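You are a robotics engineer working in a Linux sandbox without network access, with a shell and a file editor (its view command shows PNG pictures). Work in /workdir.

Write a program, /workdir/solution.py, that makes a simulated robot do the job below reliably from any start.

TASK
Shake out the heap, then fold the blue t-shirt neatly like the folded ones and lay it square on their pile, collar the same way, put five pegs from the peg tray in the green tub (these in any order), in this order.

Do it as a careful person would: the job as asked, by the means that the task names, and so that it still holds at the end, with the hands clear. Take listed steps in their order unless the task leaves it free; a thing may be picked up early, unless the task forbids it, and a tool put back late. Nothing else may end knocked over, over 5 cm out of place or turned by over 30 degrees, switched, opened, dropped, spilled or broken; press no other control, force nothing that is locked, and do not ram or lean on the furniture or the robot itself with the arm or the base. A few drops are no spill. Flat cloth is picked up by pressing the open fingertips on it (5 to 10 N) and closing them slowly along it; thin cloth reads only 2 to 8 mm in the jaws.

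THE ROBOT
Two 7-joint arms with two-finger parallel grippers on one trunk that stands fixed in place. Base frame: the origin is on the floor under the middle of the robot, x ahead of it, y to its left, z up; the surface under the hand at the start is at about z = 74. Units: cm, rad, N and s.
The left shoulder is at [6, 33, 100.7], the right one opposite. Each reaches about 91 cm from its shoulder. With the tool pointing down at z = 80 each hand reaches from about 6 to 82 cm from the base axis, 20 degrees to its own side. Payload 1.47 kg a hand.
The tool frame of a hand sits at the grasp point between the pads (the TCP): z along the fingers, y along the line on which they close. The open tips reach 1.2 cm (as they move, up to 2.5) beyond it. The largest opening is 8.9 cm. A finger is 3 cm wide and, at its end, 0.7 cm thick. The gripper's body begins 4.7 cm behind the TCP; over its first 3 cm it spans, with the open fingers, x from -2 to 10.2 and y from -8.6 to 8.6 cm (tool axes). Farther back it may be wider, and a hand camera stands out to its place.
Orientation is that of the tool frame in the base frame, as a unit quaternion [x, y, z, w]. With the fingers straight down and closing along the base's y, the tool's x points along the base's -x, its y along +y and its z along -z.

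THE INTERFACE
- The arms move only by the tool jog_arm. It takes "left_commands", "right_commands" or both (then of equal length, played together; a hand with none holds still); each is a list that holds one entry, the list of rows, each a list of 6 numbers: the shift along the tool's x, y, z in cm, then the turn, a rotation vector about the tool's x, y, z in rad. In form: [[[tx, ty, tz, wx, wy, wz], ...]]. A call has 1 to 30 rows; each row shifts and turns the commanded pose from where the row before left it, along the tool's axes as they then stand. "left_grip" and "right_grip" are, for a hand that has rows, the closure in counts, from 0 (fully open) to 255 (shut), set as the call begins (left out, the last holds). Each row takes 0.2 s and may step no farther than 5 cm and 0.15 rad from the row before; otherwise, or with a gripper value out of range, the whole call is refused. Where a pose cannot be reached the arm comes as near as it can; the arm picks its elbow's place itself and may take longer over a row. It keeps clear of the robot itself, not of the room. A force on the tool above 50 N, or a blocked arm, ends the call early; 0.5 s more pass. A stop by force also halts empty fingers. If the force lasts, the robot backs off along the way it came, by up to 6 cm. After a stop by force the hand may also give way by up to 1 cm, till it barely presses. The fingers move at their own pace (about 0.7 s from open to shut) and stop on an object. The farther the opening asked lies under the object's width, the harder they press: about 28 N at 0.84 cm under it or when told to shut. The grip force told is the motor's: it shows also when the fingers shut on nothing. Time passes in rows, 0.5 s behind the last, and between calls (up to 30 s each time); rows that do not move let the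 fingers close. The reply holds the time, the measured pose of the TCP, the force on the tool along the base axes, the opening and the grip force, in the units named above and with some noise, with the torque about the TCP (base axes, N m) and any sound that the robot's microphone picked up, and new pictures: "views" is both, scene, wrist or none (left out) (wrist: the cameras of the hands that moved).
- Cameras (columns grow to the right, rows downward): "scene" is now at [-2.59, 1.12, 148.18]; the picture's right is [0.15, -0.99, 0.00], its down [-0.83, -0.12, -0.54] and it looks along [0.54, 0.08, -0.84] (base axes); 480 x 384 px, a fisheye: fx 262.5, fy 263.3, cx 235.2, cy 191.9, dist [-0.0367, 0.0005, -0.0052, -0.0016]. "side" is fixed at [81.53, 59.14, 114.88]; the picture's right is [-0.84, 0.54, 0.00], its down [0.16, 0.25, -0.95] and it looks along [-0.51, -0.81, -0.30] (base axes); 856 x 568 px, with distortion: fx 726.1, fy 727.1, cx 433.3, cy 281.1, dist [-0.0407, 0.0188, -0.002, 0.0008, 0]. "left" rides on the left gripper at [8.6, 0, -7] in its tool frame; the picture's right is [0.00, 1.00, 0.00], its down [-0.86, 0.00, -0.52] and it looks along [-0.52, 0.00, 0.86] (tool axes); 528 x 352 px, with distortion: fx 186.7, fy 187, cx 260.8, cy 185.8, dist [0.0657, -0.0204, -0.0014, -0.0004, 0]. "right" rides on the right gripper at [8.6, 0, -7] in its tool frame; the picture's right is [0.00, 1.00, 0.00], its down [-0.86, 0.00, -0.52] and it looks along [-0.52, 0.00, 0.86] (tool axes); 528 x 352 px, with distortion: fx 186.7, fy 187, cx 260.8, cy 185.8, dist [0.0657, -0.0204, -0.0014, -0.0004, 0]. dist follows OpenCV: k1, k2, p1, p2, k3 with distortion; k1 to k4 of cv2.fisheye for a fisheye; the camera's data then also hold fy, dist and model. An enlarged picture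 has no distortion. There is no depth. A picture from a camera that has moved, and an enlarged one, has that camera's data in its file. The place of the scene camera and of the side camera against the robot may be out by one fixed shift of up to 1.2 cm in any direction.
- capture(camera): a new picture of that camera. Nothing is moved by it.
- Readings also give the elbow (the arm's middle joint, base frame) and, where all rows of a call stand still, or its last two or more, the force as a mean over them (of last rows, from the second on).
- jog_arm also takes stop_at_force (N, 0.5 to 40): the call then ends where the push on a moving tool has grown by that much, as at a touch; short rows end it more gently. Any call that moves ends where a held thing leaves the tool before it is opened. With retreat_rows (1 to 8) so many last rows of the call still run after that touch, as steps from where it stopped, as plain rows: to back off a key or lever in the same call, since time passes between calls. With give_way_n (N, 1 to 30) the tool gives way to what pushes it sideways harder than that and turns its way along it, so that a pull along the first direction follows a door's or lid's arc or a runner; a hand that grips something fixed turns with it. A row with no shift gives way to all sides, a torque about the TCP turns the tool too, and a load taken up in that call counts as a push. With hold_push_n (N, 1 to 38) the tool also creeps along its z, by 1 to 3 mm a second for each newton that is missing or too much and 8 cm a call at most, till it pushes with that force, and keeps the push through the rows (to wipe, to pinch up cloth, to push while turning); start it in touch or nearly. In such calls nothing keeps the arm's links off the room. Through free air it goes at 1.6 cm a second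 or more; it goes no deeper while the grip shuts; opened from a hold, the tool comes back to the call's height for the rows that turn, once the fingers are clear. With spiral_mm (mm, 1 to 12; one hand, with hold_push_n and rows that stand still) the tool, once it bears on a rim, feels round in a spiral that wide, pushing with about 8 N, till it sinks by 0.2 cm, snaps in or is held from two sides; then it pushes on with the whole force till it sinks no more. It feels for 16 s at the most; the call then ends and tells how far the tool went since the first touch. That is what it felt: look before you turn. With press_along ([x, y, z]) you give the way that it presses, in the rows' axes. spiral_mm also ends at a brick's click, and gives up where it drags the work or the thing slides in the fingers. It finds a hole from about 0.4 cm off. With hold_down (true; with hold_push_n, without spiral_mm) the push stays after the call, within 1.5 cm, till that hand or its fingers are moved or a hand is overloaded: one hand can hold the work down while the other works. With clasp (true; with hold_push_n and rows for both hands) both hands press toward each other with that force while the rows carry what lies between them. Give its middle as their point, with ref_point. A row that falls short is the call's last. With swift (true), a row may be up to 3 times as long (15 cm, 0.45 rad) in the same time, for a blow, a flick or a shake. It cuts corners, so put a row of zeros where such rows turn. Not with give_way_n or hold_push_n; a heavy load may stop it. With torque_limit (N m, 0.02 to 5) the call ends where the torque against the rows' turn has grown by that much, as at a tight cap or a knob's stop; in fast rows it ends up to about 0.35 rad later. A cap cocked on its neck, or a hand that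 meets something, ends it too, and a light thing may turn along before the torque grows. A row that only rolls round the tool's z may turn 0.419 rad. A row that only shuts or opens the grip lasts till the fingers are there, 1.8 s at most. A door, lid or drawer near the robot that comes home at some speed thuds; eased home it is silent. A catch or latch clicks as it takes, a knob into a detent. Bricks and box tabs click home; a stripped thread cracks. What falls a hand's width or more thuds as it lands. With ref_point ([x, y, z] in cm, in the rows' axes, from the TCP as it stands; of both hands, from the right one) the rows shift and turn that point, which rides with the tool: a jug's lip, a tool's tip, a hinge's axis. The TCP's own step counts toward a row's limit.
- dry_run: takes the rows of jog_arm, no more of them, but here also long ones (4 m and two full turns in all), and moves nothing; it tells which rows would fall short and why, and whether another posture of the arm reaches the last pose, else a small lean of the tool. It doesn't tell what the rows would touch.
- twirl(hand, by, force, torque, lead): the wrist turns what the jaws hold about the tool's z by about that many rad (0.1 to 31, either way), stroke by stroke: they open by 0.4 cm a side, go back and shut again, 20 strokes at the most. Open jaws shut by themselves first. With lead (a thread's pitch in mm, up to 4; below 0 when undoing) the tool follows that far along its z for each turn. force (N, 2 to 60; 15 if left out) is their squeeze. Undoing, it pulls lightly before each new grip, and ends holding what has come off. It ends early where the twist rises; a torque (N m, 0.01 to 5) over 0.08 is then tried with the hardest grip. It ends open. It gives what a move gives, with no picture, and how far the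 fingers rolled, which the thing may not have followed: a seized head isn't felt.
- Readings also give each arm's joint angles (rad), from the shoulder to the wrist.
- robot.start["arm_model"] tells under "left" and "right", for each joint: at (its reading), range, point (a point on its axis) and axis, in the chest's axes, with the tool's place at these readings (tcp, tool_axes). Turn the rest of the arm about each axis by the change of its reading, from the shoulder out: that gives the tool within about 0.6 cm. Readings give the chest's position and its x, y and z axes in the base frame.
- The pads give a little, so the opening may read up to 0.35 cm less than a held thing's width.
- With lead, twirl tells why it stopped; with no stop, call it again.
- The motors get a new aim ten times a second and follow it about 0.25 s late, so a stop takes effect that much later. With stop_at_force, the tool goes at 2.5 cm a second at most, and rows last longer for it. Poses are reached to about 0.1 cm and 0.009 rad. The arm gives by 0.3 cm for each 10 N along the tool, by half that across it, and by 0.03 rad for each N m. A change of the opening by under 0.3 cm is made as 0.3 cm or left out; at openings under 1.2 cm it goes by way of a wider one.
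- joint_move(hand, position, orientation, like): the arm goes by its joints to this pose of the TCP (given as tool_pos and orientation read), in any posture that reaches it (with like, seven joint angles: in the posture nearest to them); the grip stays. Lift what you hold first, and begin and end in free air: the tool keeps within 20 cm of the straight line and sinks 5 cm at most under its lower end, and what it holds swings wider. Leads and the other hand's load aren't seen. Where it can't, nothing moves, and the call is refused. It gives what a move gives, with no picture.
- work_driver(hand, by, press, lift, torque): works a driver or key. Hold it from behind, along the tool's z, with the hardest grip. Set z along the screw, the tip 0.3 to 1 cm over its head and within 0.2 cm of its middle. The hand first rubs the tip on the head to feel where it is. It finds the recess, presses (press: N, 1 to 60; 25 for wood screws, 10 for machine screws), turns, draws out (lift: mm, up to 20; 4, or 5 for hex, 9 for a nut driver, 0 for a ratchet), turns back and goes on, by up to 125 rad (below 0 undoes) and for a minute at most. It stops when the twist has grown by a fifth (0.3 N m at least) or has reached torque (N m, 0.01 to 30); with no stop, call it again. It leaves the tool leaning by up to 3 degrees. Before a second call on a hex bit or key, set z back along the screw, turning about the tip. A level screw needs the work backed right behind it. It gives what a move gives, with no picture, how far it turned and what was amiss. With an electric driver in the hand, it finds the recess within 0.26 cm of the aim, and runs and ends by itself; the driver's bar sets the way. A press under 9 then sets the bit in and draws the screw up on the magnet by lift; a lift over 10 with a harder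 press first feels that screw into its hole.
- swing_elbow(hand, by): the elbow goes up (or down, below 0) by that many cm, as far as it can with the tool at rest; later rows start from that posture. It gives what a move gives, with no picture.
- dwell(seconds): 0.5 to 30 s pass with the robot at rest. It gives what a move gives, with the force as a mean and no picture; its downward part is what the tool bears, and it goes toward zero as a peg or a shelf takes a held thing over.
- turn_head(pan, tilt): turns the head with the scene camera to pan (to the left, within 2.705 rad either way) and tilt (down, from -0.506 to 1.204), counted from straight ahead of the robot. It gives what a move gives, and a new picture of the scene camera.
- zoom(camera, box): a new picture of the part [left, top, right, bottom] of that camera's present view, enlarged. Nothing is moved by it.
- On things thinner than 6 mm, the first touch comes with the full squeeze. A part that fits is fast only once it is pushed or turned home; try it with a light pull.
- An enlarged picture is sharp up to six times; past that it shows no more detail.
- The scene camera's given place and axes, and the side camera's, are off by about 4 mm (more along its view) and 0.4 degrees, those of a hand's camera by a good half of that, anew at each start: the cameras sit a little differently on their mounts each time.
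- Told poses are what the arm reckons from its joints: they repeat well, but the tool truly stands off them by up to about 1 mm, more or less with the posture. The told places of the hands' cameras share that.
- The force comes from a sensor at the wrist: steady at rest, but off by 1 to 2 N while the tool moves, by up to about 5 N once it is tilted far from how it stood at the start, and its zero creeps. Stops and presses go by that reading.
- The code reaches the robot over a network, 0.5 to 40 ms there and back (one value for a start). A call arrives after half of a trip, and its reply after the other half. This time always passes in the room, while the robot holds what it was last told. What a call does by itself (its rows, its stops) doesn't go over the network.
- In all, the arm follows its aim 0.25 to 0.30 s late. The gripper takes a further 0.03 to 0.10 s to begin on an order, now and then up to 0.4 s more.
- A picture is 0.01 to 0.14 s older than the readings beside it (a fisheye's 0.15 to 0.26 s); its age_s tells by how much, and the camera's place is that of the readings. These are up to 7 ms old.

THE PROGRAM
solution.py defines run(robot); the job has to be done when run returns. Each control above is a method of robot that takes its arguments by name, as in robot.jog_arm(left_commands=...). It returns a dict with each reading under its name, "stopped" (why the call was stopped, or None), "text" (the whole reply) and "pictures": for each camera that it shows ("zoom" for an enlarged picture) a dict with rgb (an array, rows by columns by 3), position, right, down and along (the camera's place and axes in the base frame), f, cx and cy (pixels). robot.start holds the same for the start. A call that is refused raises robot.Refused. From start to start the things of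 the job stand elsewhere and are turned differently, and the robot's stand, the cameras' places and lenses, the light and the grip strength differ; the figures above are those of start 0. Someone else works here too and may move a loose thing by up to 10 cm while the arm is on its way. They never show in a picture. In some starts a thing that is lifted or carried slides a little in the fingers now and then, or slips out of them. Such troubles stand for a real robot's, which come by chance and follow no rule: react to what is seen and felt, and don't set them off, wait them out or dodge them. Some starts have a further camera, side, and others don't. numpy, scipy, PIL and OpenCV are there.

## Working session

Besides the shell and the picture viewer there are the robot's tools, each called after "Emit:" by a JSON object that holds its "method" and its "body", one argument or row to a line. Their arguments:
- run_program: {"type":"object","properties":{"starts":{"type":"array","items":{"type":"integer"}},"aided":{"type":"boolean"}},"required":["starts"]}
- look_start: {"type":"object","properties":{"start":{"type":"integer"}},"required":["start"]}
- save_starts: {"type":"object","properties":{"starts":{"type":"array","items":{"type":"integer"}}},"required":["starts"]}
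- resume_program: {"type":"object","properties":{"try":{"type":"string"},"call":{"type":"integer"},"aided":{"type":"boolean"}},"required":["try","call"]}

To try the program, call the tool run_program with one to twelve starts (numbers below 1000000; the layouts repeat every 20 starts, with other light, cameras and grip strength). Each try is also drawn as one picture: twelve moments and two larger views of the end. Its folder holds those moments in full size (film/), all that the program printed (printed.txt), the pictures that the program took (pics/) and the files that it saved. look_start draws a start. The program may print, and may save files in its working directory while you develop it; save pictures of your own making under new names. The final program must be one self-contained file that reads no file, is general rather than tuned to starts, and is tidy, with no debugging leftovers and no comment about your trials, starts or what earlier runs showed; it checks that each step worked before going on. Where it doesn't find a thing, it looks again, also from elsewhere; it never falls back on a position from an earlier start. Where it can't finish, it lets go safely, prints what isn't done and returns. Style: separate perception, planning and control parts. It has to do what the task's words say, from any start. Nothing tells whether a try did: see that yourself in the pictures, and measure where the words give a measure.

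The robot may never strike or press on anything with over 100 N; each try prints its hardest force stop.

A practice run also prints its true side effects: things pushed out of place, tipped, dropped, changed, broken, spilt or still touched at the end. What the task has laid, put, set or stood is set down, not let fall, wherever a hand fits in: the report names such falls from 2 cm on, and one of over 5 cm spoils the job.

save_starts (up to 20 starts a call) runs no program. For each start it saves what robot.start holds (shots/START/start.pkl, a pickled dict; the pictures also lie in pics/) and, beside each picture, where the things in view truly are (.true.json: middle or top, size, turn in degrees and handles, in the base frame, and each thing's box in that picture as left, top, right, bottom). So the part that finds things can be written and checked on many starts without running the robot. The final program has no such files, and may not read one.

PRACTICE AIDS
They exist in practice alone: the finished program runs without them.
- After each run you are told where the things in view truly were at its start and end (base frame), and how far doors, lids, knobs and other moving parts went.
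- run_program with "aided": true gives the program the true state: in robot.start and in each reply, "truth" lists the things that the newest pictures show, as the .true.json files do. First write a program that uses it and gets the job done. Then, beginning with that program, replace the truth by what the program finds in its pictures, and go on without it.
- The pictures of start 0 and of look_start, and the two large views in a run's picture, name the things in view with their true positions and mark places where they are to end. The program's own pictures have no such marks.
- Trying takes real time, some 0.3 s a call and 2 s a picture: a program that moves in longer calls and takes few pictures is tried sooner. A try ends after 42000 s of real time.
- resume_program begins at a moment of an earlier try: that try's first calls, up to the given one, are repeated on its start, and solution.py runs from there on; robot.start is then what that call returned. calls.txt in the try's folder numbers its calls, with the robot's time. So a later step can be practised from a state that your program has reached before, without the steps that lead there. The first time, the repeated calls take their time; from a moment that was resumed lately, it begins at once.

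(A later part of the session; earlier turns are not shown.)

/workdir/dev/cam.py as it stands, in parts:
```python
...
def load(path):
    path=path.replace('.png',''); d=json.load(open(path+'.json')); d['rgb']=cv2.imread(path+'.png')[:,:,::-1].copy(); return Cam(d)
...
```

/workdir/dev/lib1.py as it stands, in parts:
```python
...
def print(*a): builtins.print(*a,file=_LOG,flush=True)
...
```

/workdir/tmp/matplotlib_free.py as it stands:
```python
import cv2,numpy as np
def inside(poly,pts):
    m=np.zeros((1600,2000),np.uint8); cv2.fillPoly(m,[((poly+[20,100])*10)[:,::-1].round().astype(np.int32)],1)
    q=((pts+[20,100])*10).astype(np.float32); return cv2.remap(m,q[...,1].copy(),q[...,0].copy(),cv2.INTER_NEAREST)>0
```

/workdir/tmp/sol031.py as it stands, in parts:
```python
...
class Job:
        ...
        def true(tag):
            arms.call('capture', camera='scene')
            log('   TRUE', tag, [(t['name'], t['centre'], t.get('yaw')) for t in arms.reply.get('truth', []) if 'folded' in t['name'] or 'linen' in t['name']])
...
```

```bash
cd /workdir; for k in 8 9 10 11 12 13 14 15 16 17 18 19; do echo "=== $k"; cut -c1-330 runs/031_start$k/log.txt | grep -vE "^      hem|anchors|^   way" ; done
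```

```text
=== 8
survey edge 27.4 top 78.38 pile <[49.5 59. ] -4.4 [34.5 27.2]> tray <[49.5 59.1] -4.4 [36.5 33.6]> pegs <[ 40.8 -33. ] -0.3 [14.9 20.7]> tub <[ 59.7 -32.6] 7.1 [12.  14.9]> middle <[27.4  9.2] 0.0 > lane <[31.9 10.5] 0.0 >
heap left 23.99
limit [[40. 23.]] wanted 18.9
   TRUE before [['folded t-shirt', [49.1, 58.8, 77.4], -94.0], ['folded t-shirt', [50.4, 58.5, 75.4], -95.0], ['linen tray', [49.6, 58.9, 74.6], -94.0]]
   pile <[49.5 59. ] -4.4 [34.5 27.2]> tray <[49.5 59.1] -4.4 [36.5 33.6]>
[31 33.3s 50] rim L [48.3 42.3 74.5] 0.52 [ 0.2 -0.3  0.8] R [ 42. -32. 102.] 8.88 [-0.3  0.  -0.4] j1j3 [-0.1 -0. ] [0. 0.]
[33 41.4s 70] slid tray L [62.2 44.3 74.7] 1.12 [ 2.1 -1.2  2.4] R [ 42. -32. 102.] 8.88 [-0.1  0.1  0. ] j1j3 [-0.1 -0.1] [0. 0.]
   torque [0.03, -0.17, -0.89]
   pile <[45.8 47.5] 78.7 [34.7 27.2]> tray <[45.8 47.5] 78.1 [36.7 33.6]>
[44 56.0s 86] rim L [62.1 44.1 74.5] 0.52 [-0.3 -0.4  0.5] R [ 42. -32. 102.] 8.88 [-0.2 -0.1  0. ] j1j3 [-0.1 -0.1] [0. 0.]
[45 57.7s 89] slid tray L [62.2 44.5 74.6] 0.96 [1.  1.8 0. ] R [ 42. -32. 102.] 8.88 [-0.2 -0.2  0.1] j1j3 [-0.1 -0.1] [0. 0.]
   torque [0.0, -0.27, -0.92]
   pile <[45.7 47.7] 79.4 [34.6 27.2]> tray <[45.8 47.7] 79.4 [36.6 33.6]>
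[56 71.1s 106] rim L [62.2 44.6 74.5] 0.52 [-0.2 -0.3  0.3] R [ 42. -32. 102.] 8.88 [-0.2  0.1  0.1] j1j3 [-0.1 -0.1] [0. 0.]
[57 72.0s 108] slid tray L [62.2 44.6 74.6] 0.92 [1.4 2.7 0.6] R [ 42. -32. 102.] 8.88 [-0.3  0.1  0. ] j1j3 [-0.1 -0.1] [0. 0.]
   torque [-0.03, -0.21, -0.94]
   pile <[45.8 47.6] 80.0 [34.6 27.2]> tray <[45.7 47.6] 79.4 [36.6 33.6]>
[68 84.5s 123] rim L [62.2 44.6 74.6] 0.52 [-1.7 -0.2  0.9] R [ 42. -32. 102.] 8.88 [ 0.  -0.5 -0.3] j1j3 [-0.1 -0.1] [0. 0.]
[69 85.5s 125] slid tray L [62.2 44.6 74.7] 0.92 [-2.6  1.8  2.8] R [ 42. -32. 102.] 8.88 [ 0.1 -0.4 -0.1] j1j3 [-0.1 -0.1] [0. 0.]
   torque [-0.03, -0.09, -0.95]
Traceback (most recent call last):
  File "solution.py", line 1694, in run
    true('before'); job.bring_pile(cloth); log('way', job.tray_way); arms.park(); true('brought')
                    ~~~~~~~~~~~~~~^^^^^^^
  File "solution.py", line 1481, in bring_pile
    raise Trouble("the linen tray did not come along")
<run_path>.Trouble: the linen tray did not come along

[71 87.8s 127] end L [65.4 44.5 87.9] 2.44 [-0.3  0.2 -0.4] R [ 42. -32. 102.] 8.88 [ 0.1 -0.3 -0.2] j1j3 [-0.1 -0.1] [0. 0.]
=== 9
survey edge 27.0 top 78.06 pile <[50.7 62.9] -5.9 [34.3 27.1]> tray <[50.7 63.1] -6.5 [36.3 33.4]> pegs <[ 38.2 -28.4] 13.9 [14.9 20.8]> tub <[ 56.6 -28.5] 0.0 [12.  14.5]> middle <[27.  13.9] 0.0 > lane <[31.5 16. ] 0.0 >
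heap left 28.93
limit [[40.  27.9]] wanted 20.0
   TRUE before [['folded t-shirt', [50.4, 63.0, 77.4], -96.0], ['folded t-shirt', [51.7, 62.4, 75.4], -97.0], ['linen tray', [50.9, 63.0, 74.6], -96.0]]
   pile <[50.7 62.9] -6.2 [34.5 27.2]> tray <[50.7 63.1] -6.8 [36.5 33.4]>
[31 36.8s 52] rim L [48.8 46.5 74.5] 0.52 [-0.1 -1.7  0.3] R [ 41.9 -32.  102. ] 8.88 [ 0.1 -0.1  0. ] j1j3 [-0.1 -0.1] [0. 0.]
[33 44.7s 70] slid tray L [61.7 49.2 74.7] 1.56 [5.3 2.6 2.4] R [ 41.9 -32.  102.1] 8.88 [ 0.1  0.  -0.1] j1j3 [-0.1 -0.2] [0. 0.]
   torque [0.16, -0.23, -1.03]
   pile <[46.  55.2] 69.9 [34.4 27.2]> tray <[46.1 55.2] 69.9 [36.4 33.3]>
[44 60.2s 88] rim L [61.6 49.4 74.5] 0.52 [ 0.9 -0.7  0.4] R [ 41.9 -32.  102.1] 8.88 [ 0.  -0.4 -0.2] j1j3 [-0.1 -0.1] [0. 0.]
[45 61.3s 91] slid tray L [61.6 49.3 74.6] 1.52 [-0.4 -1.   0.4] R [ 41.9 -32.  102. ] 8.88 [ 0.1 -0.4 -0.2] j1j3 [-0.1 -0.2] [0. 0.]
   torque [-0.01, -0.12, -0.94]
   pile <[46.  55.2] 70.6 [34.5 27.2]> tray <[46.  55.2] 69.4 [36.5 33.3]>
[56 75.4s 109] rim L [61.5 49.3 74.5] 0.48 [ 2.  -1.9  2. ] R [ 41.9 -32.  102. ] 8.88 [ 0.3 -0.2 -0.1] j1j3 [-0.1 -0.1] [0. 0.]
[57 76.6s 111] slid tray L [61.5 49.3 74.6] 1.48 [-2.4 -2.8  5.3] R [ 41.9 -32.  102.1] 8.88 [ 0.2 -0.1 -0.2] j1j3 [-0.1 -0.2] [0. 0.]
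   torque [0.0, -0.02, -0.93]
   pile <[45.8 55.2] 70.4 [34.4 27.2]> tray <[45.9 55.2] 68.7 [36.4 33.3]>
[68 91.5s 128] rim L [61.4 49.1 74.5] 0.52 [-0.1 -0.6  0.3] R [ 41.9 -32.  102. ] 8.88 [ 0.  -0.4 -0.2] j1j3 [-0.1 -0.1] [0. 0.]
[69 92.9s 131] slid tray L [61.7 49.1 74.7] 1.4 [-2.5 -3.4  3. ] R [ 41.9 -32.  102.1] 8.88 [ 0.3 -0.3 -0.3] j1j3 [-0.1 -0.2] [0. 0.]
   torque [0.06, -0.14, -0.87]
Traceback (most recent call last):
  File "solution.py", line 1694, in run
    true('before'); job.bring_pile(cloth); log('way', job.tray_way); arms.park(); true('brought')
                    ~~~~~~~~~~~~~~^^^^^^^
  File "solution.py", line 1481, in bring_pile
    raise Trouble("the linen tray did not come along")
<run_path>.Trouble: the linen tray did not come along

[71 96.4s 134] end L [64.9 49.5 87.9] 2.48 [ 0.1 -0.5 -0.6] R [ 41.9 -32.  102. ] 8.88 [ 0.4 -0.3 -0.2] j1j3 [-0.1 -0.2] [0. 0.]
=== 10
survey edge 22.2 top 78.3 pile <[43.7 58.1] 6.1 [34.8 27.5]> tray <[43.7 58.3] 5.0 [36.8 33.9]> pegs <[ 34.8 -32.2] -1.3 [15.1 21. ]> tub <[ 52.6 -30.6] -1.7 [12.2 15. ]> middle <[22.2  9.1] 0.0 > lane <[29. 11.] 0.0 >
heap left 26.15
limit [[40.  25.1]] wanted 17.82
   TRUE before [['folded t-shirt', [43.7, 58.0, 77.4], -85.0], ['folded t-shirt', [44.8, 58.8, 75.4], -85.0], ['linen tray', [44.1, 58.1, 74.6], -85.0]]
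   pile <[43.7 58. ] 6.2 [34.9 27.5]> tray <[43.6 58.3] 5.0 [36.9 33.9]>
[31 36.1s 50] rim L [45.1 41.5 74.6] 0.49 [-2.9 -0.3  1. ] R [ 42. -32. 102.] 8.89 [ 0.1  0.  -0.1] j1j3 [-0.1 -0. ] [-0.  0.]
   STOPPED jog_arm stopped in row 30 (left hand): the arm was blocked; the commanded pose is now the measured one
   STOPPED jog_arm stopped in row 1 (left hand): the held thing left the tool; the commanded pose is now the measured one
[34 48.0s 77] slid tray L [61.7 45.1 74.6] 0.0 [  5.  -12.6   0.4] R [ 42. -32. 102.] 8.89 [-0.1 -0.1 -0.1] j1j3 [-0.1 -0.1] [-0.  0.]
   torque [-0.16, -0.07, 0.04]
   pile <[51.1 58.4] 32.0 [34.8 28.6]> tray <[50.6 59.2] 30.9 [36.8 36.5]>
[45 64.3s 102] rim L [60.  43.5 75. ] 0.0 [0.  0.  0.2] R [ 42. -32. 102.] 8.89 [0.  0.2 0. ] j1j3 [-0.1 -0.1] [-0.  0.]
   pile <[50.9 58.4] 31.9 [34.8 28.6]> tray <[51.6 57.4] 33.0 [36.8 32.1]>
[54 77.3s 117] rim L [60.5 43.8 75.3] 0.0 [-0.1  0.3  0.2] R [ 42. -32. 102.] 8.89 [ 0.1 -0.1  0. ] j1j3 [-0.1 -0.1] [-0.  0.]
   pile <[50.9 58.5] 31.2 [34.8 28.5]> tray <[51.6 57.5] 31.8 [36.8 31.9]>
[63 88.7s 133] rim L [60.  43.9 75.5] 0.0 [-0.2  0.3  0.2] R [ 42. -32. 102.] 8.89 [ 0.   0.1 -0.1] j1j3 [-0.1 -0.1] [-0.  0.]
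Traceback (most recent call last):
  File "solution.py", line 1694, in run
    true('before'); job.bring_pile(cloth); log('way', job.tray_way); arms.park(); true('brought')
                    ~~~~~~~~~~~~~~^^^^^^^
  File "solution.py", line 1481, in bring_pile
    raise Trouble("the linen tray did not come along")
<run_path>.Trouble: the linen tray did not come along

[65 91.4s 136] end L [61.7 41.1 88.1] 2.48 [0.  0.2 0.4] R [ 42. -32. 102.] 8.89 [-0.2  0.1  0. ] j1j3 [-0.  -0.1] [-0.  0.]
=== 11
survey edge 27.2 top 78.29 pile <[57.7 47.1] 4.8 [34.5 27.3]> tray <[57.7 47.3] 4.2 [36.5 33.8]> pegs <[ 37.  -50.8] -6.7 [14.9 20.7]> tub <[ 55.3 -38.9] 2.3 [12.  14.9]> middle <[27.2 -1.1] 0.0 > lane <[31.7  1.5] 0.0 >
heap left 14.22
limit [[40.  13.2]] wanted 7.11
   TRUE before [['folded t-shirt', [57.9, 47.6, 77.4], -86.0], ['folded t-shirt', [59.0, 48.3, 75.4], -86.0], ['linen tray', [58.3, 47.6, 74.6], -86.0]]
   pile <[57.7 47.1] 4.7 [34.5 27.2]> tray <[57.7 47.2] 4.7 [36.5 33.7]>
[31 35.9s 51] rim L [59.2 31.  74.6] 0.48 [-1.   6.2  2.2] R [ 42.  -32.1 102. ] 8.89 [ 0.  -0.2 -0.2] j1j3 [0.1 0.1] [-0.  0.]
   STOPPED jog_arm stopped in row 22 (left hand): the held thing left the tool; the commanded pose is now the measured one
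Traceback (most recent call last):
  File "solution.py", line 1694, in run
    true('before'); job.bring_pile(cloth); log('way', job.tray_way); arms.park(); true('brought')
                    ~~~~~~~~~~~~~~^^^^^^^
  File "solution.py", line 1480, in bring_pile
    self.tray_moved |= self.slide_tray(self.tray_way[-1:] if self.tray_moved else self.tray_way)
                       ~~~~~~~~~~~~~~~^^^^^^^^^^^^^^^^^^^^^^^^^^^^^^^^^^^^^^^^^^^^^^^^^^^^^^^^^^
  File "solution.py", line 1460, in slide_tray
    arms.move(*[rim(frame, TABLE + 0.55) for frame in way], step=1.5)
    ~~~~~~~~~^^^^^^^^^^^^^^^^^^^^^^^^^^^^^^^^^^^^^^^^^^^^^^^^^^^^^^^^
  File "solution.py", line 944, in move
    raise Trouble("a hand was stopped on its way: " + self.state["stopped"])
<run_path>.Trouble: a hand was stopped on its way: stopped in row 22 (left hand): the held thing left the tool; the commanded pose is now the measured one

[32 40.9s 62] end L [68.6 31.9 75.2] 0.0 [-1.2  0.5  2.2] R [ 42.  -32.1 102. ] 8.89 [-0.1 -0.1 -0.1] j1j3 [ 0.1 -0.1] [-0.  0.]
=== 12
survey edge 27.0 top 78.29 pile <[52.3 62.1] -0.3 [34.5 27.2]> tray <[52.3 62.3] -1.4 [36.5 33.6]> pegs <[ 38.9 -27.6] -6.7 [15.  20.9]> tub <[ 56.3 -24. ] 0.0 [12.  14.8]> middle <[27.  14.3] 0.0 > lane <[31.5 16. ] 0.0 >
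heap left 31.23
limit [[40.  30.2]] wanted 20.0
   TRUE before [['folded t-shirt', [51.9, 62.6, 77.4], -91.0], ['folded t-shirt', [53.2, 62.6, 75.4], -92.0], ['linen tray', [52.3, 62.6, 74.6], -91.0]]
   pile <[52.4 62.2] -0.5 [34.5 27.3]> tray <[52.4 62.3] -1.1 [36.5 33.6]>
[31 35.3s 50] rim L [52.1 45.7 74.6] 0.49 [0.1 2.9 0.9] R [ 42.1 -31.9 102. ] 8.89 [-0.2  0.   0. ] j1j3 [-0.1 -0.1] [0. 0.]
   STOPPED jog_arm stopped in row 26 (left hand): the force on the tool passed its limit at 66 N (the readings are from after the stop); the commanded pose is now the measured one
Traceback (most recent call last):
  File "solution.py", line 1694, in run
    true('before'); job.bring_pile(cloth); log('way', job.tray_way); arms.park(); true('brought')
                    ~~~~~~~~~~~~~~^^^^^^^
  File "solution.py", line 1480, in bring_pile
    self.tray_moved |= self.slide_tray(self.tray_way[-1:] if self.tray_moved else self.tray_way)
                       ~~~~~~~~~~~~~~~^^^^^^^^^^^^^^^^^^^^^^^^^^^^^^^^^^^^^^^^^^^^^^^^^^^^^^^^^^
  File "solution.py", line 1460, in slide_tray
    arms.move(*[rim(frame, TABLE + 0.55) for frame in way], step=1.5)
    ~~~~~~~~~^^^^^^^^^^^^^^^^^^^^^^^^^^^^^^^^^^^^^^^^^^^^^^^^^^^^^^^^
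  File "solution.py", line 944, in move
    raise Trouble("a hand was stopped on its way: " + self.state["stopped"])
<run_path>.Trouble: a hand was stopped on its way: stopped in row 26 (left hand): the force on the tool passed its limit at 66 N (the readings are from after the stop); the commanded pose is now the measured one

[32 41.0s 63] end L [66.2 47.1 75.2] 0.0 [ 0.2 -0.7  2.4] R [ 42.1 -31.8 102. ] 8.89 [-0.2  0.8  0.1] j1j3 [-0.1 -0.1] [0. 0.]
=== 13
survey edge 27.2 top 78.2 pile <[50.3 54.5] 3.0 [34.6 27.2]> tray <[50.3 54.7] 2.4 [36.6 33.5]> pegs <[ 39.3 -30.2] -12.6 [15.  20.7]> tub <[ 58. -33.] -4.0 [11.9 14.9]> middle <[27.2  9.3] 0.0 > lane <[31.7 11.5] 0.0 >
heap left 20.0
limit [[40. 19.]] wanted 15.13
   TRUE before [['folded t-shirt', [50.1, 54.3, 77.4], -88.0], ['folded t-shirt', [51.2, 54.8, 75.4], -88.0], ['linen tray', [50.5, 54.4, 74.6], -88.0]]
   pile <[50.4 54.6] 2.3 [34.6 27.3]> tray <[50.4 54.6] 2.3 [36.6 33.6]>
[33 35.9s 52] rim L [50.9 37.9 74.5] 0.51 [ 0.5 -2.3 -0.1] R [ 42. -32. 102.] 8.88 [-0.2  0.2  0.1] j1j3 [ 0.1 -0.1] [0. 0.]
   STOPPED jog_arm stopped in row 27 (left hand): the held thing left the tool; the commanded pose is now the measured one
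Traceback (most recent call last):
  File "solution.py", line 1694, in run
    true('before'); job.bring_pile(cloth); log('way', job.tray_way); arms.park(); true('brought')
                    ~~~~~~~~~~~~~~^^^^^^^
  File "solution.py", line 1480, in bring_pile
    self.tray_moved |= self.slide_tray(self.tray_way[-1:] if self.tray_moved else self.tray_way)
                       ~~~~~~~~~~~~~~~^^^^^^^^^^^^^^^^^^^^^^^^^^^^^^^^^^^^^^^^^^^^^^^^^^^^^^^^^^
  File "solution.py", line 1460, in slide_tray
    arms.move(*[rim(frame, TABLE + 0.55) for frame in way], step=1.5)
    ~~~~~~~~~^^^^^^^^^^^^^^^^^^^^^^^^^^^^^^^^^^^^^^^^^^^^^^^^^^^^^^^^
  File "solution.py", line 944, in move
    raise Trouble("a hand was stopped on its way: " + self.state["stopped"])
<run_path>.Trouble: a hand was stopped on its way: stopped in row 27 (left hand): the held thing left the tool; the commanded pose is now the measured one

[34 42.0s 66] end L [67.1 39.4 75.7] 0.0 [0.2 0.1 0. ] R [ 42. -32. 102.] 8.88 [-0.1  0.1  0.1] j1j3 [ 0.  -0.2] [0. 0.]
=== 14
survey edge 27.0 top 78.29 pile <[59.3 63.3] -3.3 [34.3 27.2]> tray <[59.3 63.5] -3.3 [36.3 33.9]> pegs <[ 36.4 -20.9] -2.9 [15.  20.8]> tub <[ 54.  -26.2] 20.6 [12.3 15. ]> middle <[27.  17.7] 0.0 > lane <[31.5 21. ] 0.0 >
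heap left 29.47
limit [[40.  28.5]] wanted 20.85
   TRUE before [['folded t-shirt', [59.3, 63.2, 77.4], -94.0], ['folded t-shirt', [60.6, 62.8, 75.4], -94.0], ['linen tray', [59.8, 63.2, 74.6], -94.0]]
   pile <[59.2 63.3] -3.0 [34.3 27.2]> tray <[59.2 63.6] -2.4 [36.3 34.1]>
[31 37.4s 51] rim L [58.5 46.6 74.5] 0.56 [ 1.5  1.  -0.1] R [ 42. -32. 102.] 8.88 [0.1 0.1 0.1] j1j3 [-0.1 -0.1] [ 0. -0.]
   STOPPED jog_arm stopped in row 23 (left hand): the held thing left the tool; the commanded pose is now the measured one
Traceback (most recent call last):
  File "solution.py", line 1694, in run
    true('before'); job.bring_pile(cloth); log('way', job.tray_way); arms.park(); true('brought')
                    ~~~~~~~~~~~~~~^^^^^^^
  File "solution.py", line 1480, in bring_pile
    self.tray_moved |= self.slide_tray(self.tray_way[-1:] if self.tray_moved else self.tray_way)
                       ~~~~~~~~~~~~~~~^^^^^^^^^^^^^^^^^^^^^^^^^^^^^^^^^^^^^^^^^^^^^^^^^^^^^^^^^^
  File "solution.py", line 1460, in slide_tray
    arms.move(*[rim(frame, TABLE + 0.55) for frame in way], step=1.5)
    ~~~~~~~~~^^^^^^^^^^^^^^^^^^^^^^^^^^^^^^^^^^^^^^^^^^^^^^^^^^^^^^^^
  File "solution.py", line 944, in move
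    raise Trouble("a hand was stopped on its way: " + self.state["stopped"])
<run_path>.Trouble: a hand was stopped on its way: stopped in row 23 (left hand): the held thing left the tool; the commanded pose is now the measured one

[32 42.7s 63] end L [67.7 48.6 75.6] 0.0 [-0.3 -0.4 -0.5] R [ 42.  -31.9 102. ] 8.88 [-0.1  0.3  0.1] j1j3 [-0.1 -0.2] [ 0. -0.]
=== 15
survey edge 26.8 top 78.36 pile <[52.6 63.8] 0.6 [34.2 27.1]> tray <[52.6 64. ] -0.5 [36.2 33.5]> pegs <[ 36.6 -33.9] -9.8 [15.  20.7]> tub <[ 55.4 -23.2] -14.4 [12.  14.9]> middle <[26.8 16.3] 0.0 > lane <[31.3 17.5] 0.0 >
heap left 31.75
limit [[40.  30.7]] wanted 20.0
   TRUE before [['folded t-shirt', [52.8, 63.8, 77.4], -90.0], ['folded t-shirt', [54.1, 63.9, 75.4], -91.0], ['linen tray', [53.2, 63.9, 74.6], -91.0]]
   pile <[52.7 64. ] 0.0 [34.3 27. ]> tray <[52.7 64. ] 0.0 [36.3 33.5]>
[33 37.4s 52] rim L [52.7 47.3 74.6] 0.53 [-0.5  0.7  0.4] R [ 42. -32. 102.] 8.88 [-0.1  0.3 -0.1] j1j3 [-0.1 -0.1] [0. 0.]
   STOPPED jog_arm stopped in row 27 (left hand): the arm was blocked; the commanded pose is now the measured one
   STOPPED jog_arm stopped in row 1 (left hand): the held thing left the tool; the commanded pose is now the measured one
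   SHORT [['left', array([61.5, 52.2, 74.5,  1.6,  0. ,  0.2]), array([62.2, 48.4, 74.5]), [-0.14, 0.85, -0.18, 1.34, 0.13, 1.22, 1.2]]] []
   STOPPED jog_arm stopped in row 3 (left hand): the force on the tool passed its limit at 52 N (the readings are from after the stop); the commanded pose is now the measured one
Traceback (most recent call last):
  File "solution.py", line 1694, in run
    true('before'); job.bring_pile(cloth); log('way', job.tray_way); arms.park(); true('brought')
                    ~~~~~~~~~~~~~~^^^^^^^
  File "solution.py", line 1480, in bring_pile
    self.tray_moved |= self.slide_tray(self.tray_way[-1:] if self.tray_moved else self.tray_way)
                       ~~~~~~~~~~~~~~~^^^^^^^^^^^^^^^^^^^^^^^^^^^^^^^^^^^^^^^^^^^^^^^^^^^^^^^^^^
  File "solution.py", line 1460, in slide_tray
    arms.move(*[rim(frame, TABLE + 0.55) for frame in way], step=1.5)
    ~~~~~~~~~^^^^^^^^^^^^^^^^^^^^^^^^^^^^^^^^^^^^^^^^^^^^^^^^^^^^^^^^
  File "solution.py", line 944, in move
    raise Trouble("a hand was stopped on its way: " + self.state["stopped"])
<run_path>.Trouble: a hand was stopped on its way: stopped in row 3 (left hand): the force on the tool passed its limit at 52 N (the readings are from after the stop); the commanded pose is now the measured one

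[38 51.4s 86] end L [62.5 48.4 74.6] 0.0 [ 0.5 -1.7  0. ] R [ 42.1 -31.9 102. ] 8.88 [ 0.1  0.3 -0.3] j1j3 [-0.1 -0.2] [0. 0.]
=== 16
survey edge 22.0 top 78.26 pile <[46.7 53.5] 1.0 [34.1 27.2]> tray <[46.7 53.7] 0.4 [36.1 33.6]> pegs <[ 33.  -31.2] -22.5 [14.9 20.6]> tub <[ 52.9 -31.1] 6.0 [12.  14.8]> middle <[22.  9.] 0.0 > lane <[29.   9.5] 0.0 >
heap left 20.21
limit [[40.  19.2]] wanted 14.79
   TRUE before [['folded t-shirt', [46.2, 53.2, 77.4], -89.0], ['folded t-shirt', [47.4, 53.5, 75.4], -90.0], ['linen tray', [46.7, 53.3, 74.6], -90.0]]
   pile <[46.8 53.7] 0.0 [34.2 27. ]> tray <[46.8 53.7] 0.0 [36.2 33.6]>
[31 33.8s 49] rim L [46.7 36.8 74.4] 0.52 [-0.2 -2.6  0. ] R [ 42. -32. 102.] 8.88 [0.  0.2 0.2] j1j3 [-0.  0.] [0. 0.]
[33 42.8s 71] slid tray L [61.2 40.6 74.6] 0.52 [-1.8  1.7  0.1] R [ 42. -32. 102.] 8.88 [-0.3  0.   0.1] j1j3 [-0.  -0.1] [0. 0.]
   torque [-0.17, -0.07, -0.66]
Traceback (most recent call last):
  File "solution.py", line 1694, in run
    true('before'); job.bring_pile(cloth); log('way', job.tray_way); arms.park(); true('brought')
                    ~~~~~~~~~~~~~~^^^^^^^
  File "solution.py", line 1473, in bring_pile
    room.pile, room.tray = self.see_pile(room.pile, room.top)
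                           ~~~~~~~~~~~~~^^^^^^^^^^^^^^^^^^^^^
  File "solution.py", line 1110, in see_pile
    pile, picture = self.home_in("left", lambda picture, box: find_pile(picture, top - 0.3, box), "the pile",
                    ~~~~~~~~~~~~^^^^^^^^^^^^^^^^^^^^^^^^^^^^^^^^^^^^^^^^^^^^^^^^^^^^^^^^^^^^^^^^^^^^^^^^^^^^^
  File "solution.py", line 1106, in home_in
    raise Trouble(name + " can't be made out")
<run_path>.Trouble: the pile can't be made out

[52 56.0s 90] end L [ 44.9  45.3 105.2] 8.08 [ 0.   0.1 -0.1] R [ 42. -32. 102.] 8.88 [-0.6  0.1  0.1] j1j3 [-0.2 -0.1] [0. 0.]
=== 17
survey edge 22.0 top 78.27 pile <[50.6 62.4] -2.4 [34.3 27.3]> tray <[50.6 62.6] -3.5 [36.3 33.5]> pegs <[ 33.9 -27.6] 5.7 [14.8 20.9]> tub <[ 53.9 -23.2] 5.7 [11.9 14.8]> middle <[22.  14.8] 0.0 > lane <[29.  16.5] 0.0 >
heap left 29.14
limit [[40.  28.1]] wanted 20.0
   TRUE before [['folded t-shirt', [50.0, 62.4, 77.4], -93.0], ['folded t-shirt', [51.3, 62.1, 75.4], -94.0], ['linen tray', [50.4, 62.4, 74.6], -93.0]]
   pile <[50.6 62.5] -2.2 [34.4 27.2]> tray <[50.6 62.7] -3.4 [36.4 33.5]>
[31 34.9s 50] rim L [49.6 45.9 74.4] 0.52 [ 0.6 -2.1  0. ] R [ 42. -32. 102.] 8.89 [ 0.   0.  -0.1] j1j3 [-0.1 -0.1] [0. 0.]
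[33 42.6s 86] slid tray L [61.2 49.2 74.6] 0.57 [ 0.   1.4 -2.1] R [ 42. -32. 102.] 8.89 [ 0.  -0.1  0.3] j1j3 [-0.1 -0.2] [0. 0.]
   torque [-0.09, -0.12, -0.72]
Traceback (most recent call last):
  File "solution.py", line 1694, in run
    true('before'); job.bring_pile(cloth); log('way', job.tray_way); arms.park(); true('brought')
                    ~~~~~~~~~~~~~~^^^^^^^
  File "solution.py", line 1473, in bring_pile
    room.pile, room.tray = self.see_pile(room.pile, room.top)
                           ~~~~~~~~~~~~~^^^^^^^^^^^^^^^^^^^^^
  File "solution.py", line 1110, in see_pile
    pile, picture = self.home_in("left", lambda picture, box: find_pile(picture, top - 0.3, box), "the pile",
                    ~~~~~~~~~~~~^^^^^^^^^^^^^^^^^^^^^^^^^^^^^^^^^^^^^^^^^^^^^^^^^^^^^^^^^^^^^^^^^^^^^^^^^^^^^
  File "solution.py", line 1106, in home_in
    raise Trouble(name + " can't be made out")
<run_path>.Trouble: the pile can't be made out

[54 54.0s 106] end L [ 45.3  53.9 105.3] 7.96 [-0.1  0.4 -0.1] R [ 42. -32. 102.] 8.89 [-0.1  0.1  0.3] j1j3 [-0.2 -0.3] [0. 0.]
=== 18
survey edge 22.2 top 78.29 pile <[45.9 59.1] 0.0 [34.4 27.2]> tray <[45.9 59.1] 0.0 [36.4 33.6]> pegs <[ 33.1 -38.1] 20.0 [14.8 21. ]> tub <[ 53.2 -32.6] -7.4 [11.9 14.9]> middle <[22.2  8.9] 0.0 > lane <[29.   8.5] 0.0 >
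heap left 25.49
limit [[40.  24.5]] wanted 20.0
   TRUE before [['folded t-shirt', [45.8, 59.0, 77.4], -90.0], ['folded t-shirt', [47.1, 59.2, 75.4], -91.0], ['linen tray', [46.2, 59.1, 74.6], -90.0]]
   pile <[45.9 59.1] 0.0 [34.4 27. ]> tray <[45.9 59.2] 0.0 [36.4 33.6]>
[31 37.0s 53] rim L [45.9 42.4 74.6] 0.48 [-0.3 -0.6  0. ] R [ 42. -32. 102.] 8.88 [ 0.1 -0.2 -0.2] j1j3 [-0.1 -0. ] [0. 0.]
[33 45.1s 71] slid tray L [61.1 45.7 74.7] 1.0 [ 5.1 -0.4  0.3] R [ 42. -32. 102.] 8.88 [ 0.1 -0.1 -0.1] j1j3 [-0.1 -0.1] [0. 0.]
   torque [0.05, -0.14, -0.97]
   pile <[44.5 48.1] 80.7 [34.7 27.2]> tray <[44.5 48.1] 80.1 [36.7 33.6]>
[42 58.4s 88] rim L [61.  45.1 74.5] 0.52 [-1.   0.1 -0.1] R [ 42. -32. 102.] 8.88 [0.  0.  0.2] j1j3 [-0.1 -0.1] [0. 0.]
[43 59.4s 90] slid tray L [61.3 46.  74.6] 0.75 [-0.3 -0.4  0.4] R [ 42. -32. 102.] 8.88 [0.1 0.  0.1] j1j3 [-0.1 -0.1] [0. 0.]
   torque [0.03, -0.07, -0.95]
   pile <[44.9 48.2] 84.2 [34.7 27.3]> tray <[44.7 48.2] 83.1 [36.7 33.7]>
[52 72.9s 105] rim L [61.3 46.1 74.5] 0.52 [-2.5 -0.6  0.8] R [ 42. -32. 102.] 8.88 [ 0.2  0.2 -0.1] j1j3 [-0.1 -0.1] [0. 0.]
[53 73.6s 107] slid tray L [61.3 46.1 74.5] 0.75 [-2.   1.2 -0.3] R [ 42. -32. 102.] 8.88 [0.1 0.1 0. ] j1j3 [-0.1 -0.1] [0. 0.]
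   torque [-0.07, 0.0, -0.92]
   pile <[44.8 48.3] 83.4 [34.7 27.3]> tray <[44.7 48.3] 82.8 [36.7 33.7]>
[62 87.2s 121] rim L [61.3 46.2 74.6] 0.48 [-2.3 -0.7  0.7] R [ 42. -32. 102.] 8.88 [0.2 0.2 0. ] j1j3 [-0.1 -0.1] [0. 0.]
[63 88.0s 123] slid tray L [61.3 46.2 74.6] 0.75 [-4.8  1.9  3.2] R [ 42. -32. 102.] 8.88 [0.3 0.1 0.2] j1j3 [-0.1 -0.1] [0. 0.]
   torque [0.22, 0.0, -0.96]
Traceback (most recent call last):
  File "solution.py", line 1694, in run
    true('before'); job.bring_pile(cloth); log('way', job.tray_way); arms.park(); true('brought')
                    ~~~~~~~~~~~~~~^^^^^^^
  File "solution.py", line 1481, in bring_pile
    raise Trouble("the linen tray did not come along")
<run_path>.Trouble: the linen tray did not come along

[65 90.7s 127] end L [64.7 45.9 87.9] 2.52 [ 0.3  0.  -0.9] R [ 42. -32. 102.] 8.88 [0.2 0.1 0.1] j1j3 [-0.1 -0.1] [0. 0.]
=== 19
survey edge 22.0 top 78.23 pile <[45.3 58.5] 1.7 [34.9 27.4]> tray <[45.3 58.7] 1.1 [36.9 33.8]> pegs <[ 31.9 -31.4] 3.8 [15.  20.8]> tub <[ 48.6 -32.3] -3.4 [12.2 14.8]> middle <[22.  10.4] 0.0 > lane <[29.  10.5] 0.0 >
heap left 26.12
limit [[40.  25.1]] wanted 19.39
   TRUE before [['folded t-shirt', [45.0, 58.3, 77.4], -89.0], ['folded t-shirt', [46.2, 58.6, 75.4], -89.0], ['linen tray', [45.5, 58.4, 74.6], -89.0]]
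   pile <[45.2 58.5] 1.7 [34.9 27.5]> tray <[45.2 58.6] 1.1 [36.9 33.7]>
[31 34.6s 51] rim L [45.5 41.8 74.5] 0.48 [-0.6 -2.1 -1.3] R [ 42. -32. 102.] 8.88 [ 0.2  0.1 -0.1] j1j3 [-0.1 -0. ] [0. 0.]
   STOPPED jog_arm stopped in row 30 (left hand): the held thing left the tool; the commanded pose is now the measured one
Traceback (most recent call last):
  File "solution.py", line 1694, in run
    true('before'); job.bring_pile(cloth); log('way', job.tray_way); arms.park(); true('brought')
                    ~~~~~~~~~~~~~~^^^^^^^
  File "solution.py", line 1480, in bring_pile
    self.tray_moved |= self.slide_tray(self.tray_way[-1:] if self.tray_moved else self.tray_way)
                       ~~~~~~~~~~~~~~~^^^^^^^^^^^^^^^^^^^^^^^^^^^^^^^^^^^^^^^^^^^^^^^^^^^^^^^^^^
  File "solution.py", line 1460, in slide_tray
    arms.move(*[rim(frame, TABLE + 0.55) for frame in way], step=1.5)
    ~~~~~~~~~^^^^^^^^^^^^^^^^^^^^^^^^^^^^^^^^^^^^^^^^^^^^^^^^^^^^^^^^
  File "solution.py", line 944, in move
    raise Trouble("a hand was stopped on its way: " + self.state["stopped"])
<run_path>.Trouble: a hand was stopped on its way: stopped in row 30 (left hand): the held thing left the tool; the commanded pose is now the measured one

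[32 41.6s 67] end L [65.6 45.1 74.7] 0.0 [ 0.4 -2.8 -0.6] R [ 42. -32. 102.] 8.88 [-0.1  0.1  0.1] j1j3 [-0.1 -0.1] [0. 0.]
```

```bash
cd /workdir; ls runs/031_start12 runs/031_start12/film runs/031_start12/pics | head -80
```

```text
runs/031_start12:
calls.txt
film
film.png
log.txt
pics
printed.txt
solution.py

runs/031_start12/film:
00_0s.png
01_7s.png
02_8s.png
03_8s.png
04_15s.png
05_21s.png
06_27s.png
07_27s.png
08_33s.png
09_33s.png
10_41s.png
11_41s.png

runs/031_start12/pics:
000_left.json
000_left.png
000_right.json
000_right.png
000_scene.json
000_scene.png
000_side.json
000_side.png
004_scene.json
004_scene.png
005_zoom.json
005_zoom.png
013_left.json
013_left.png
014_zoom.json
014_zoom.png
015_zoom.json
015_zoom.png
018_right.json
018_right.png
019_zoom.json
019_zoom.png
021_right.json
021_right.png
023_zoom.json
023_zoom.png
026_zoom.json
026_zoom.png
027_zoom.json
027_zoom.png
028_scene.json
028_scene.png
031_left.json
031_left.png
```

View /workdir/runs/031_start12/film.png

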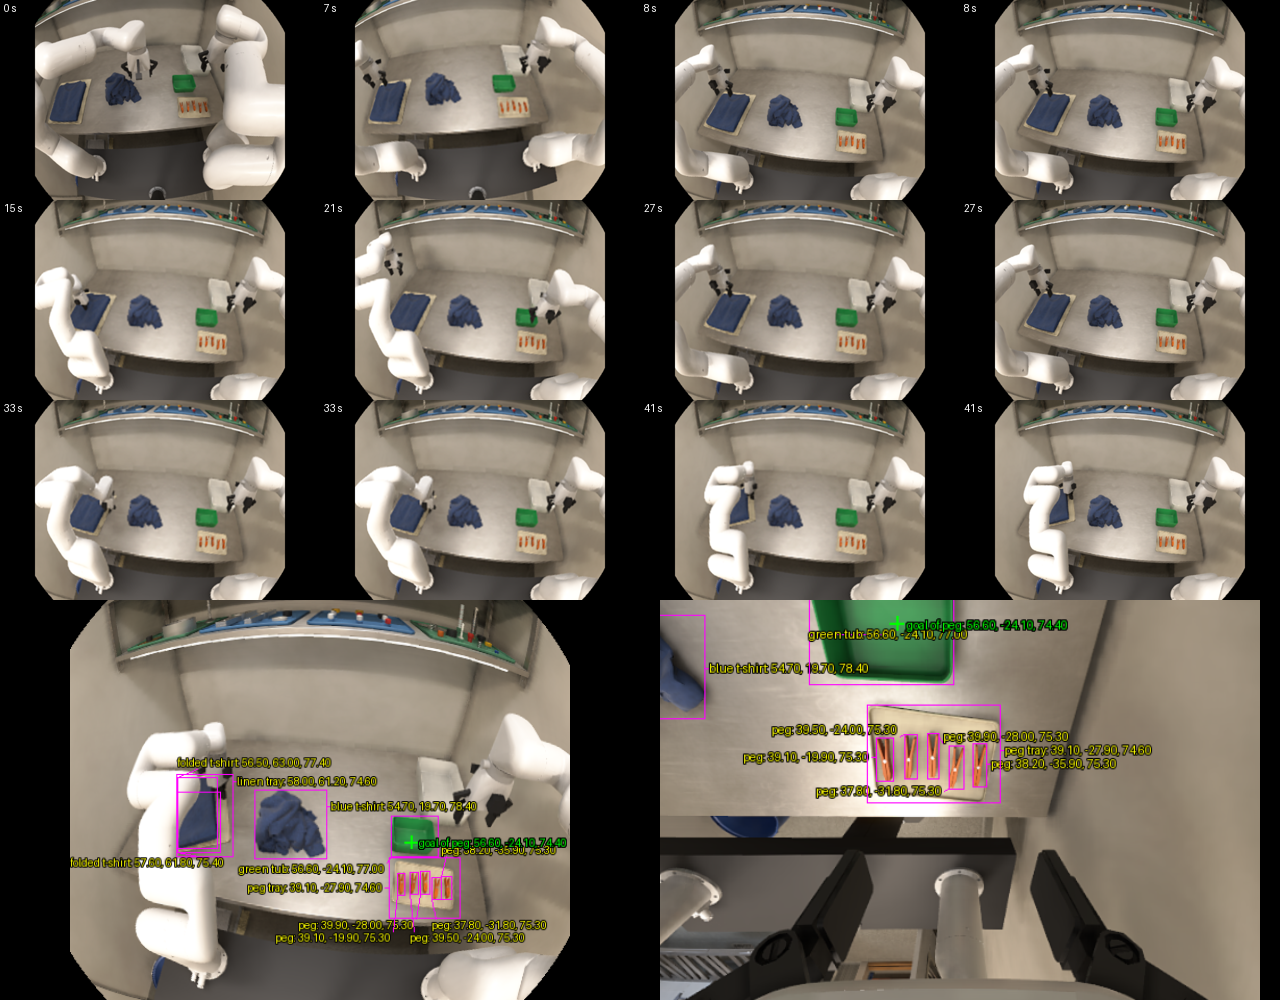

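```bash
cd /workdir; grep -h "slid tray" runs/030_start*/log.txt | cut -c1-110 | head -20; ls shots | head -30; ls shots/8 shots/8/pics 2>/dev/null; python3 - <<'E'
import json,glob
for k in range(20):
    fs=glob.glob(f'/workdir/shots/{k}/**/*.true.json',recursive=True)
    seen={}
    for f in fs:
        d=json.load(open(f))
        d=d if isinstance(d,list) else d.get('things',d)
        for t in d:
            if t['name'] not in('peg','folded t-shirt','blue t-shirt','peg tray','green tub'): seen[t['name']]=(t.get('centre'),t.get('size'))
    print(k,seen)
E
```

```text
0
1
10
11
12
13
14
15
16
17
18
19
2
3
4
5
6
7
8
9
shots/8:
pics
start.pkl

shots/8/pics:
000_left.json
000_left.png
000_left.true.json
000_right.json
000_right.png
000_right.true.json
000_scene.json
000_scene.png
000_scene.true.json
000_side.json
000_side.png
000_side.true.json
0 {'tub': (None, [13.4, 10.4])}
1 {'tub': (None, [13.4, 10.4])}
2 {'tub': (None, [13.4, 10.4])}
3 {'tub': (None, [13.4, 10.4])}
4 {'tub': (None, [13.4, 10.4])}
5 {'tub': (None, [13.4, 10.4])}
6 {'tub': (None, [13.4, 10.4])}
7 {'tub': (None, [13.4, 10.4]), 'laundry basket': ([77.0, -50.5, 78.0], [19.0, 32.0, 8.0])}
8 {'tub': (None, [13.4, 10.4])}
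9 {'tub': (None, [13.4, 10.4])}
10 {'tub': (None, [13.4, 10.4])}
11 {'tub': (None, [13.4, 10.4])}
12 {'tub': (None, [13.4, 10.4])}
13 {'tub': (None, [13.4, 10.4])}
14 {'tub': (None, [13.4, 10.4])}
15 {'tub': (None, [13.4, 10.4])}
16 {'tub': (None, [13.4, 10.4])}
17 {'tub': (None, [13.4, 10.4])}
18 {'tub': (None, [13.4, 10.4])}
19 {'tub': (None, [13.4, 10.4])}
```

```bash
cd /workdir; cat dev/arm.py; cat dev/fake.py; cat dev/ed.py; cat dev/build.sh
```

```text
import pickle
ST=pickle.load(open('/workdir/shots/13/start.pkl','rb'))
def chain(hand,angles):
    model=ST['arm_model'][hand]; spin,shift,pts=np.eye(3),vec(*ST['chest position']),[]
    for point,axis,change in zip(np.array(model['point']),np.array(model['axis']),np.array(angles)-model['at']):
        pts.append(spin@point+shift); own=turn(unit(axis)*change); shift,spin=shift+spin@(point-own@point),spin@own
    A=spin@np.transpose(model['tool_axes']); tcp=spin@model['tcp']+shift
    return np.array(pts+[tcp]),A
def dense(hand,angles):
    p,A=chain(hand,angles); P=np.vstack([np.linspace(a,b,15) for a,b in zip(p[1:-1],p[2:])]+[np.linspace(p[-1]-7*A[:,2],p[-1]+A@vec(8,0,-7),5)])
    return P
def ang(hand,g): return solve_arm(hand,ST['arm_model'][hand],ST['chest position'],g)
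def clear(gl,gr,al=None,ar=None):
    L=dense('left',ang('left',gl) if al is None else al); R=dense('right',ang('right',gr) if ar is None else ar)
    d=np.linalg.norm(L[:,None]-R[None],axis=2); i,j=np.unravel_index(d.argmin(),d.shape)
    return round(float(d.min()),1),L[i],R[j]
# kinematic fake robot with painted pictures: only to catch typos / logic slips
import sys,pickle,os,inspect
os.chdir('/workdir/tmp'); sys.path.append('/workdir/tmp')
exec(open('/workdir/solution.py').read().replace("open('log.txt', 'w')","sys.stdout"))
from matplotlib_free import inside
HP=[(1.8, 0), (1.4, 4.5), (-0.3, 7.1), (2.0, 8.6), (6.3, 21), (14,29), (26, 26.7), (26.5, 23.3),(68, 23.3)]
PATTERN=resample(np.array([(u, -v) for u, v in HP] + HP[:0:-1]), 0.7)
class Fake:
    class Refused(Exception): pass
    def __init__(s,n):
        s.start=pickle.load(open(f'/workdir/shots/{n}/start.pkl','rb')); s.st={k:v for k,v in s.start.items() if k not in('pictures','truth')}
        s.P={h:[vec(*s.st[h+'_tool_pos']),Rotation.from_quat(s.st[h+'_orientation']).as_matrix()] for h in SIDE}
        s.pile=Box((52,60),0.05,(34,27)); s.tray=Box((52,60),0.05,(39,34)); s.pt=Box((38,-28),0.1,(15,21)); s.tub=Box((56,-26),0.1,(12,15))
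        s.pegs=[Box(s.pt.at(0,8-4*i),0.1,(7.4,1.6)) for i in range(5)]
        s.cloth=Box((50,5),0.3,(26,22)).corners(); s.rows=0; s.lays=0; s.shirt=None; s.stacked=False
    def stack(s): return [f.function for f in inspect.stack()]
    def reply(s,pics={},stopped=None):
        for h in SIDE:
            s.st[h+'_tool_pos']=s.P[h][0].tolist(); s.st[h+'_orientation']=Rotation.from_matrix(s.P[h][1]).as_quat().tolist()
            s.st[h+'_elbow']=[5,45*SIDE[h],125]
        sp=norm(s.tip('left')-s.tip('right')); ac=unit(s.tip('left')-s.tip('right')); S=s.stack()
        lim=46 if 'hang_by_hem' in S else 64 if 'stretch' in S else 60 if 'shake_open' in S else 41
        f=max(0,sp-lim)*0.8; s.st['left_force']=(-ac*f).tolist(); s.st['right_force']=(ac*f).tolist()
        s.st['clock']=round(s.st['clock'],1)
        return dict(s.st,pictures=pics,stopped=stopped,text='')
    def tip(s,h): return s.P[h][0]+TIP*s.P[h][1][:,2]
    def jog_arm(s,**a):
        S=s.stack(); stopped=None; n=set()
        assert set(a)<= {'left_commands','right_commands','left_grip','right_grip','stop_at_force','hold_push_n','press_along','swift','views'},a
        json.dumps(a)
        for h in SIDE:
            if h+'_grip' in a:
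                assert h+'_commands' in a,('grip without rows',h); g=a[h+'_grip']; assert 0<=g<=255
                o=float(np.interp(g,[0,100,120,140,245,255],[8.87,5.4,4.75,4,0.1,0]))
                if o<1:
                    o=1.56 if 'move_peg' in S else 0.5 if 'slide_tray' in S else 0 if 'survey' in S else 0.5
                    if 'move_peg' in S: s.pegs.sort(key=lambda p:norm(p.origin-s.tip(h)[:2])); print('   FAKE peg off',s.pegs[0].local(s.tip(h)[:2])); s.pegs.pop(0)
                s.st[h+'_opening']=o
            if h+'_commands' in a:
                rows=a[h+'_commands'][0]; n.add(len(rows)); assert 1<=len(rows)<=30
                for r in rows:
                    k=3 if a.get('swift') else 1
                    assert norm(r[:3])<=5*k and norm(r[3:])<=0.15*k,r
                    d=s.P[h][1]@vec(*r[:3]); s.P[h][0]=s.P[h][0]+d; s.P[h][1]=s.P[h][1]@turn(r[3:])
                    if 'slide_tray' in S and s.st[h+'_opening']<1: s.tray.origin+=d[:2]; s.pile.origin+=d[:2]
                    if 'survey' in S and s.tip(h)[2]<78.4: s.P[h][0][2]+=78.4-s.tip(h)[2]; stopped='force'; break
        assert len(n)==1; s.st['clock']+=0.2*n.pop()+0.5
        return s.reply(stopped=stopped)
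    def joint_move(s,hand,position,orientation,like):
        s.P[hand]=[vec(*position),Rotation.from_quat(orientation).as_matrix()]; s.st[hand+'_joint angles']=like; s.st['clock']+=2.5
        return s.reply()
    def script(s):
        S=s.stack(); mid=(s.tip('left')+s.tip('right'))[:2]/2
        if 'take_far_end' in S or ('take_ends' in S and s.st['clock']>45): s.cloth=Box((50,8),0.1,(44,16)).corners()
        elif 'take_hem' in S:
            s.lays+=1
            s.cloth=Frame((104,10),np.pi).at(*PATTERN.T)
            if s.lays<(6 if len(sys.argv)>1 else 2): s.cloth=np.array([(78,30),(78,-10),(55,-12),(38,0.)])
        elif 'change_hands' in S: s.cloth=Frame((52.8,59),-QUARTER).at(*PATTERN.T)
        elif 'spread' in S and 'take_ends' not in S:
            yaw=wrap(bearing(s.tip('left')-s.tip('right'))-QUARTER); s.shirt=Frame(mid-52*heading(yaw),yaw); s.cloth=s.shirt.at(*PATTERN.T)
        elif 'follow' in S or 'see_folded' in S or 'see_packet' in S:
            if 'slide_right' in S: s.shirt=Frame((s.shirt.origin[0],s.tip('right')[1]+18.7),0.02)
            p=PATTERN.copy(); s.n=getattr(s,'n',0)+1; p[:,0]=np.minimum(p[:,0],{1:38,2:33.5}.get(s.n,35.1))
            if 'turn_over' in S and 'fold_side' in S: s.folds=getattr(s,'folds',0)+1
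            k=getattr(s,'folds',0)
            if k>0: p[:,1]=np.maximum(p[:,1],-13.3)
            if k>1: p[:,1]=np.minimum(p[:,1],13.3)
            s.cloth=s.shirt.at(*p.T)
        elif 'overhang' in S: s.cloth=None
    def render(s,place,axes,f,w,h):
        s.script()
        X,Y=np.meshgrid(np.arange(w)-w/2,np.arange(h)-h/2); D=np.stack([X/f,Y/f,np.ones_like(X)],-1)@axes
        at=lambda z:(place+D*((z-place[2])/np.minimum(D[...,2:],-1e-3)))[...,:2]
        im=np.full((h,w,3),(200,200,200),np.uint8); im[at(74)[...,0]<24]=(90,90,90)
        for b,z,c in [(s.tray,75.2,(205,200,170)),(s.pt,75.2,(205,200,170))]: im[b.gap(at(z))<0]=c
        if s.cloth is not None: im[inside(s.cloth,at(74.6))]=(50,80,150)
        for b,z,c in [(s.pile,78.1,(50,80,150)),(s.tub,80,(60,150,70))]+[(p,75.8,(220,120,40)) for p in s.pegs]: im[b.gap(at(z))<0]=c
        return dict(rgb=im,position=place.tolist(),right=axes[0].tolist(),down=axes[1].tolist(),along=axes[2].tolist(),f=f,cx=w/2,cy=h/2)
    def head(s):
        return vec(-2.6,1.1,148.2),(turn([0,0,0.15])@turn([0,0.8,0])@np.array([[0,-1,0],[0,0,-1],[1,0,0.]]).T).T
    def turn_head(s,pan,tilt): return s.reply({'scene':s.render(*s.head(),150,480,384)})
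    def zoom(s,camera,box):
        assert box[2]>box[0] and box[3]>box[1]; p,A=s.head()
        d=unit(vec(((box[0]+box[2])/2-240)/150,((box[1]+box[3])/2-192)/150,1)@A); r=unit(np.cross(d,[0,0,1]))
        return s.reply({'zoom':s.render(p,np.array([r,np.cross(d,r),d]),150*560/max(box[2]-box[0],box[3]-box[1]),640,560)})
    def capture(s,camera):
        if camera=='side': raise s.Refused()
        if camera=='scene': return s.reply()
        p,R=s.P[camera]
        return s.reply({camera:s.render(p+R@vec(8.6,0,-7),np.array([[0,1,0],[-0.86,0,-0.52],[-0.52,0,0.86]])@R.T,187,528,352)})
exec(open('/workdir/dev/arm.py').read())
_move=Arms.move
def _checked(self,*W,**k):
    for w in W:
        for h,g in w.items():
            a=ang(h,g); p,A=chain(h,a); pos,ax=tool_pose(h,g); R=np.array(ST['arm_model'][h]['range']); m=np.minimum(a-R[:,0],R[:,1]-a)
            if norm(p[-1]-pos)>0.3 or m.min()<0.15: print('   FAKE tight',h,g,round(norm(p[-1]-pos),1),'j',np.argmin(m)+1,round(m.min(),2))
    now=dict(self.aims); worst=(99,)
    for w in W:
        for t in (.34,.67,1):
            g={h:now[h]+(w.get(h,now[h])-now[h])*t for h in SIDE}; c=clear(g['left'],g['right'])
            if c[0]<worst[0]: worst=c+(g,)
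        now=g
    if worst[0]<13: print('   FAKE close',worst)
    return _move(self,*W,**k)
if os.environ.get('CHECK'): Arms.move=_checked
_links=Arms.links
def _l(self):
    for h in SIDE: self.state[h+'_elbow']=chain(h,ang(h,self.aims[h]))[0][3]
    return _links(self)
Arms.links=_l
F=Fake(13)
if len(sys.argv)>1:
    _c=[0.04]
    def scoop_contrast(*a): return _c.pop() if _c else 0.0
run(F); print('rows',F.st['clock'])
def sub(f,a,b):
    s=open(f).read(); assert s.count(a)==1,(f,a,s.count(a)); open(f,'w').write(s.replace(a,b))
def block(f,start,end,new):
    s=open(f).read(); i=s.index(start); j=s.index(end,i) if end else len(s); open(f,'w').write(s[:i]+new+s[j:])
A,B,C,D,E,F=['/workdir/dev/src/'+n+'.py' for n in ('a_head','b_cam','c_see','d_plan','e_ctl','f_job')]
#!/bin/bash
cd /workdir; cat dev/src/{a_head,b_cam,c_see,d_plan,e_ctl,f_job}.py > solution.py; python3 -m py_compile solution.py && echo built; date
```

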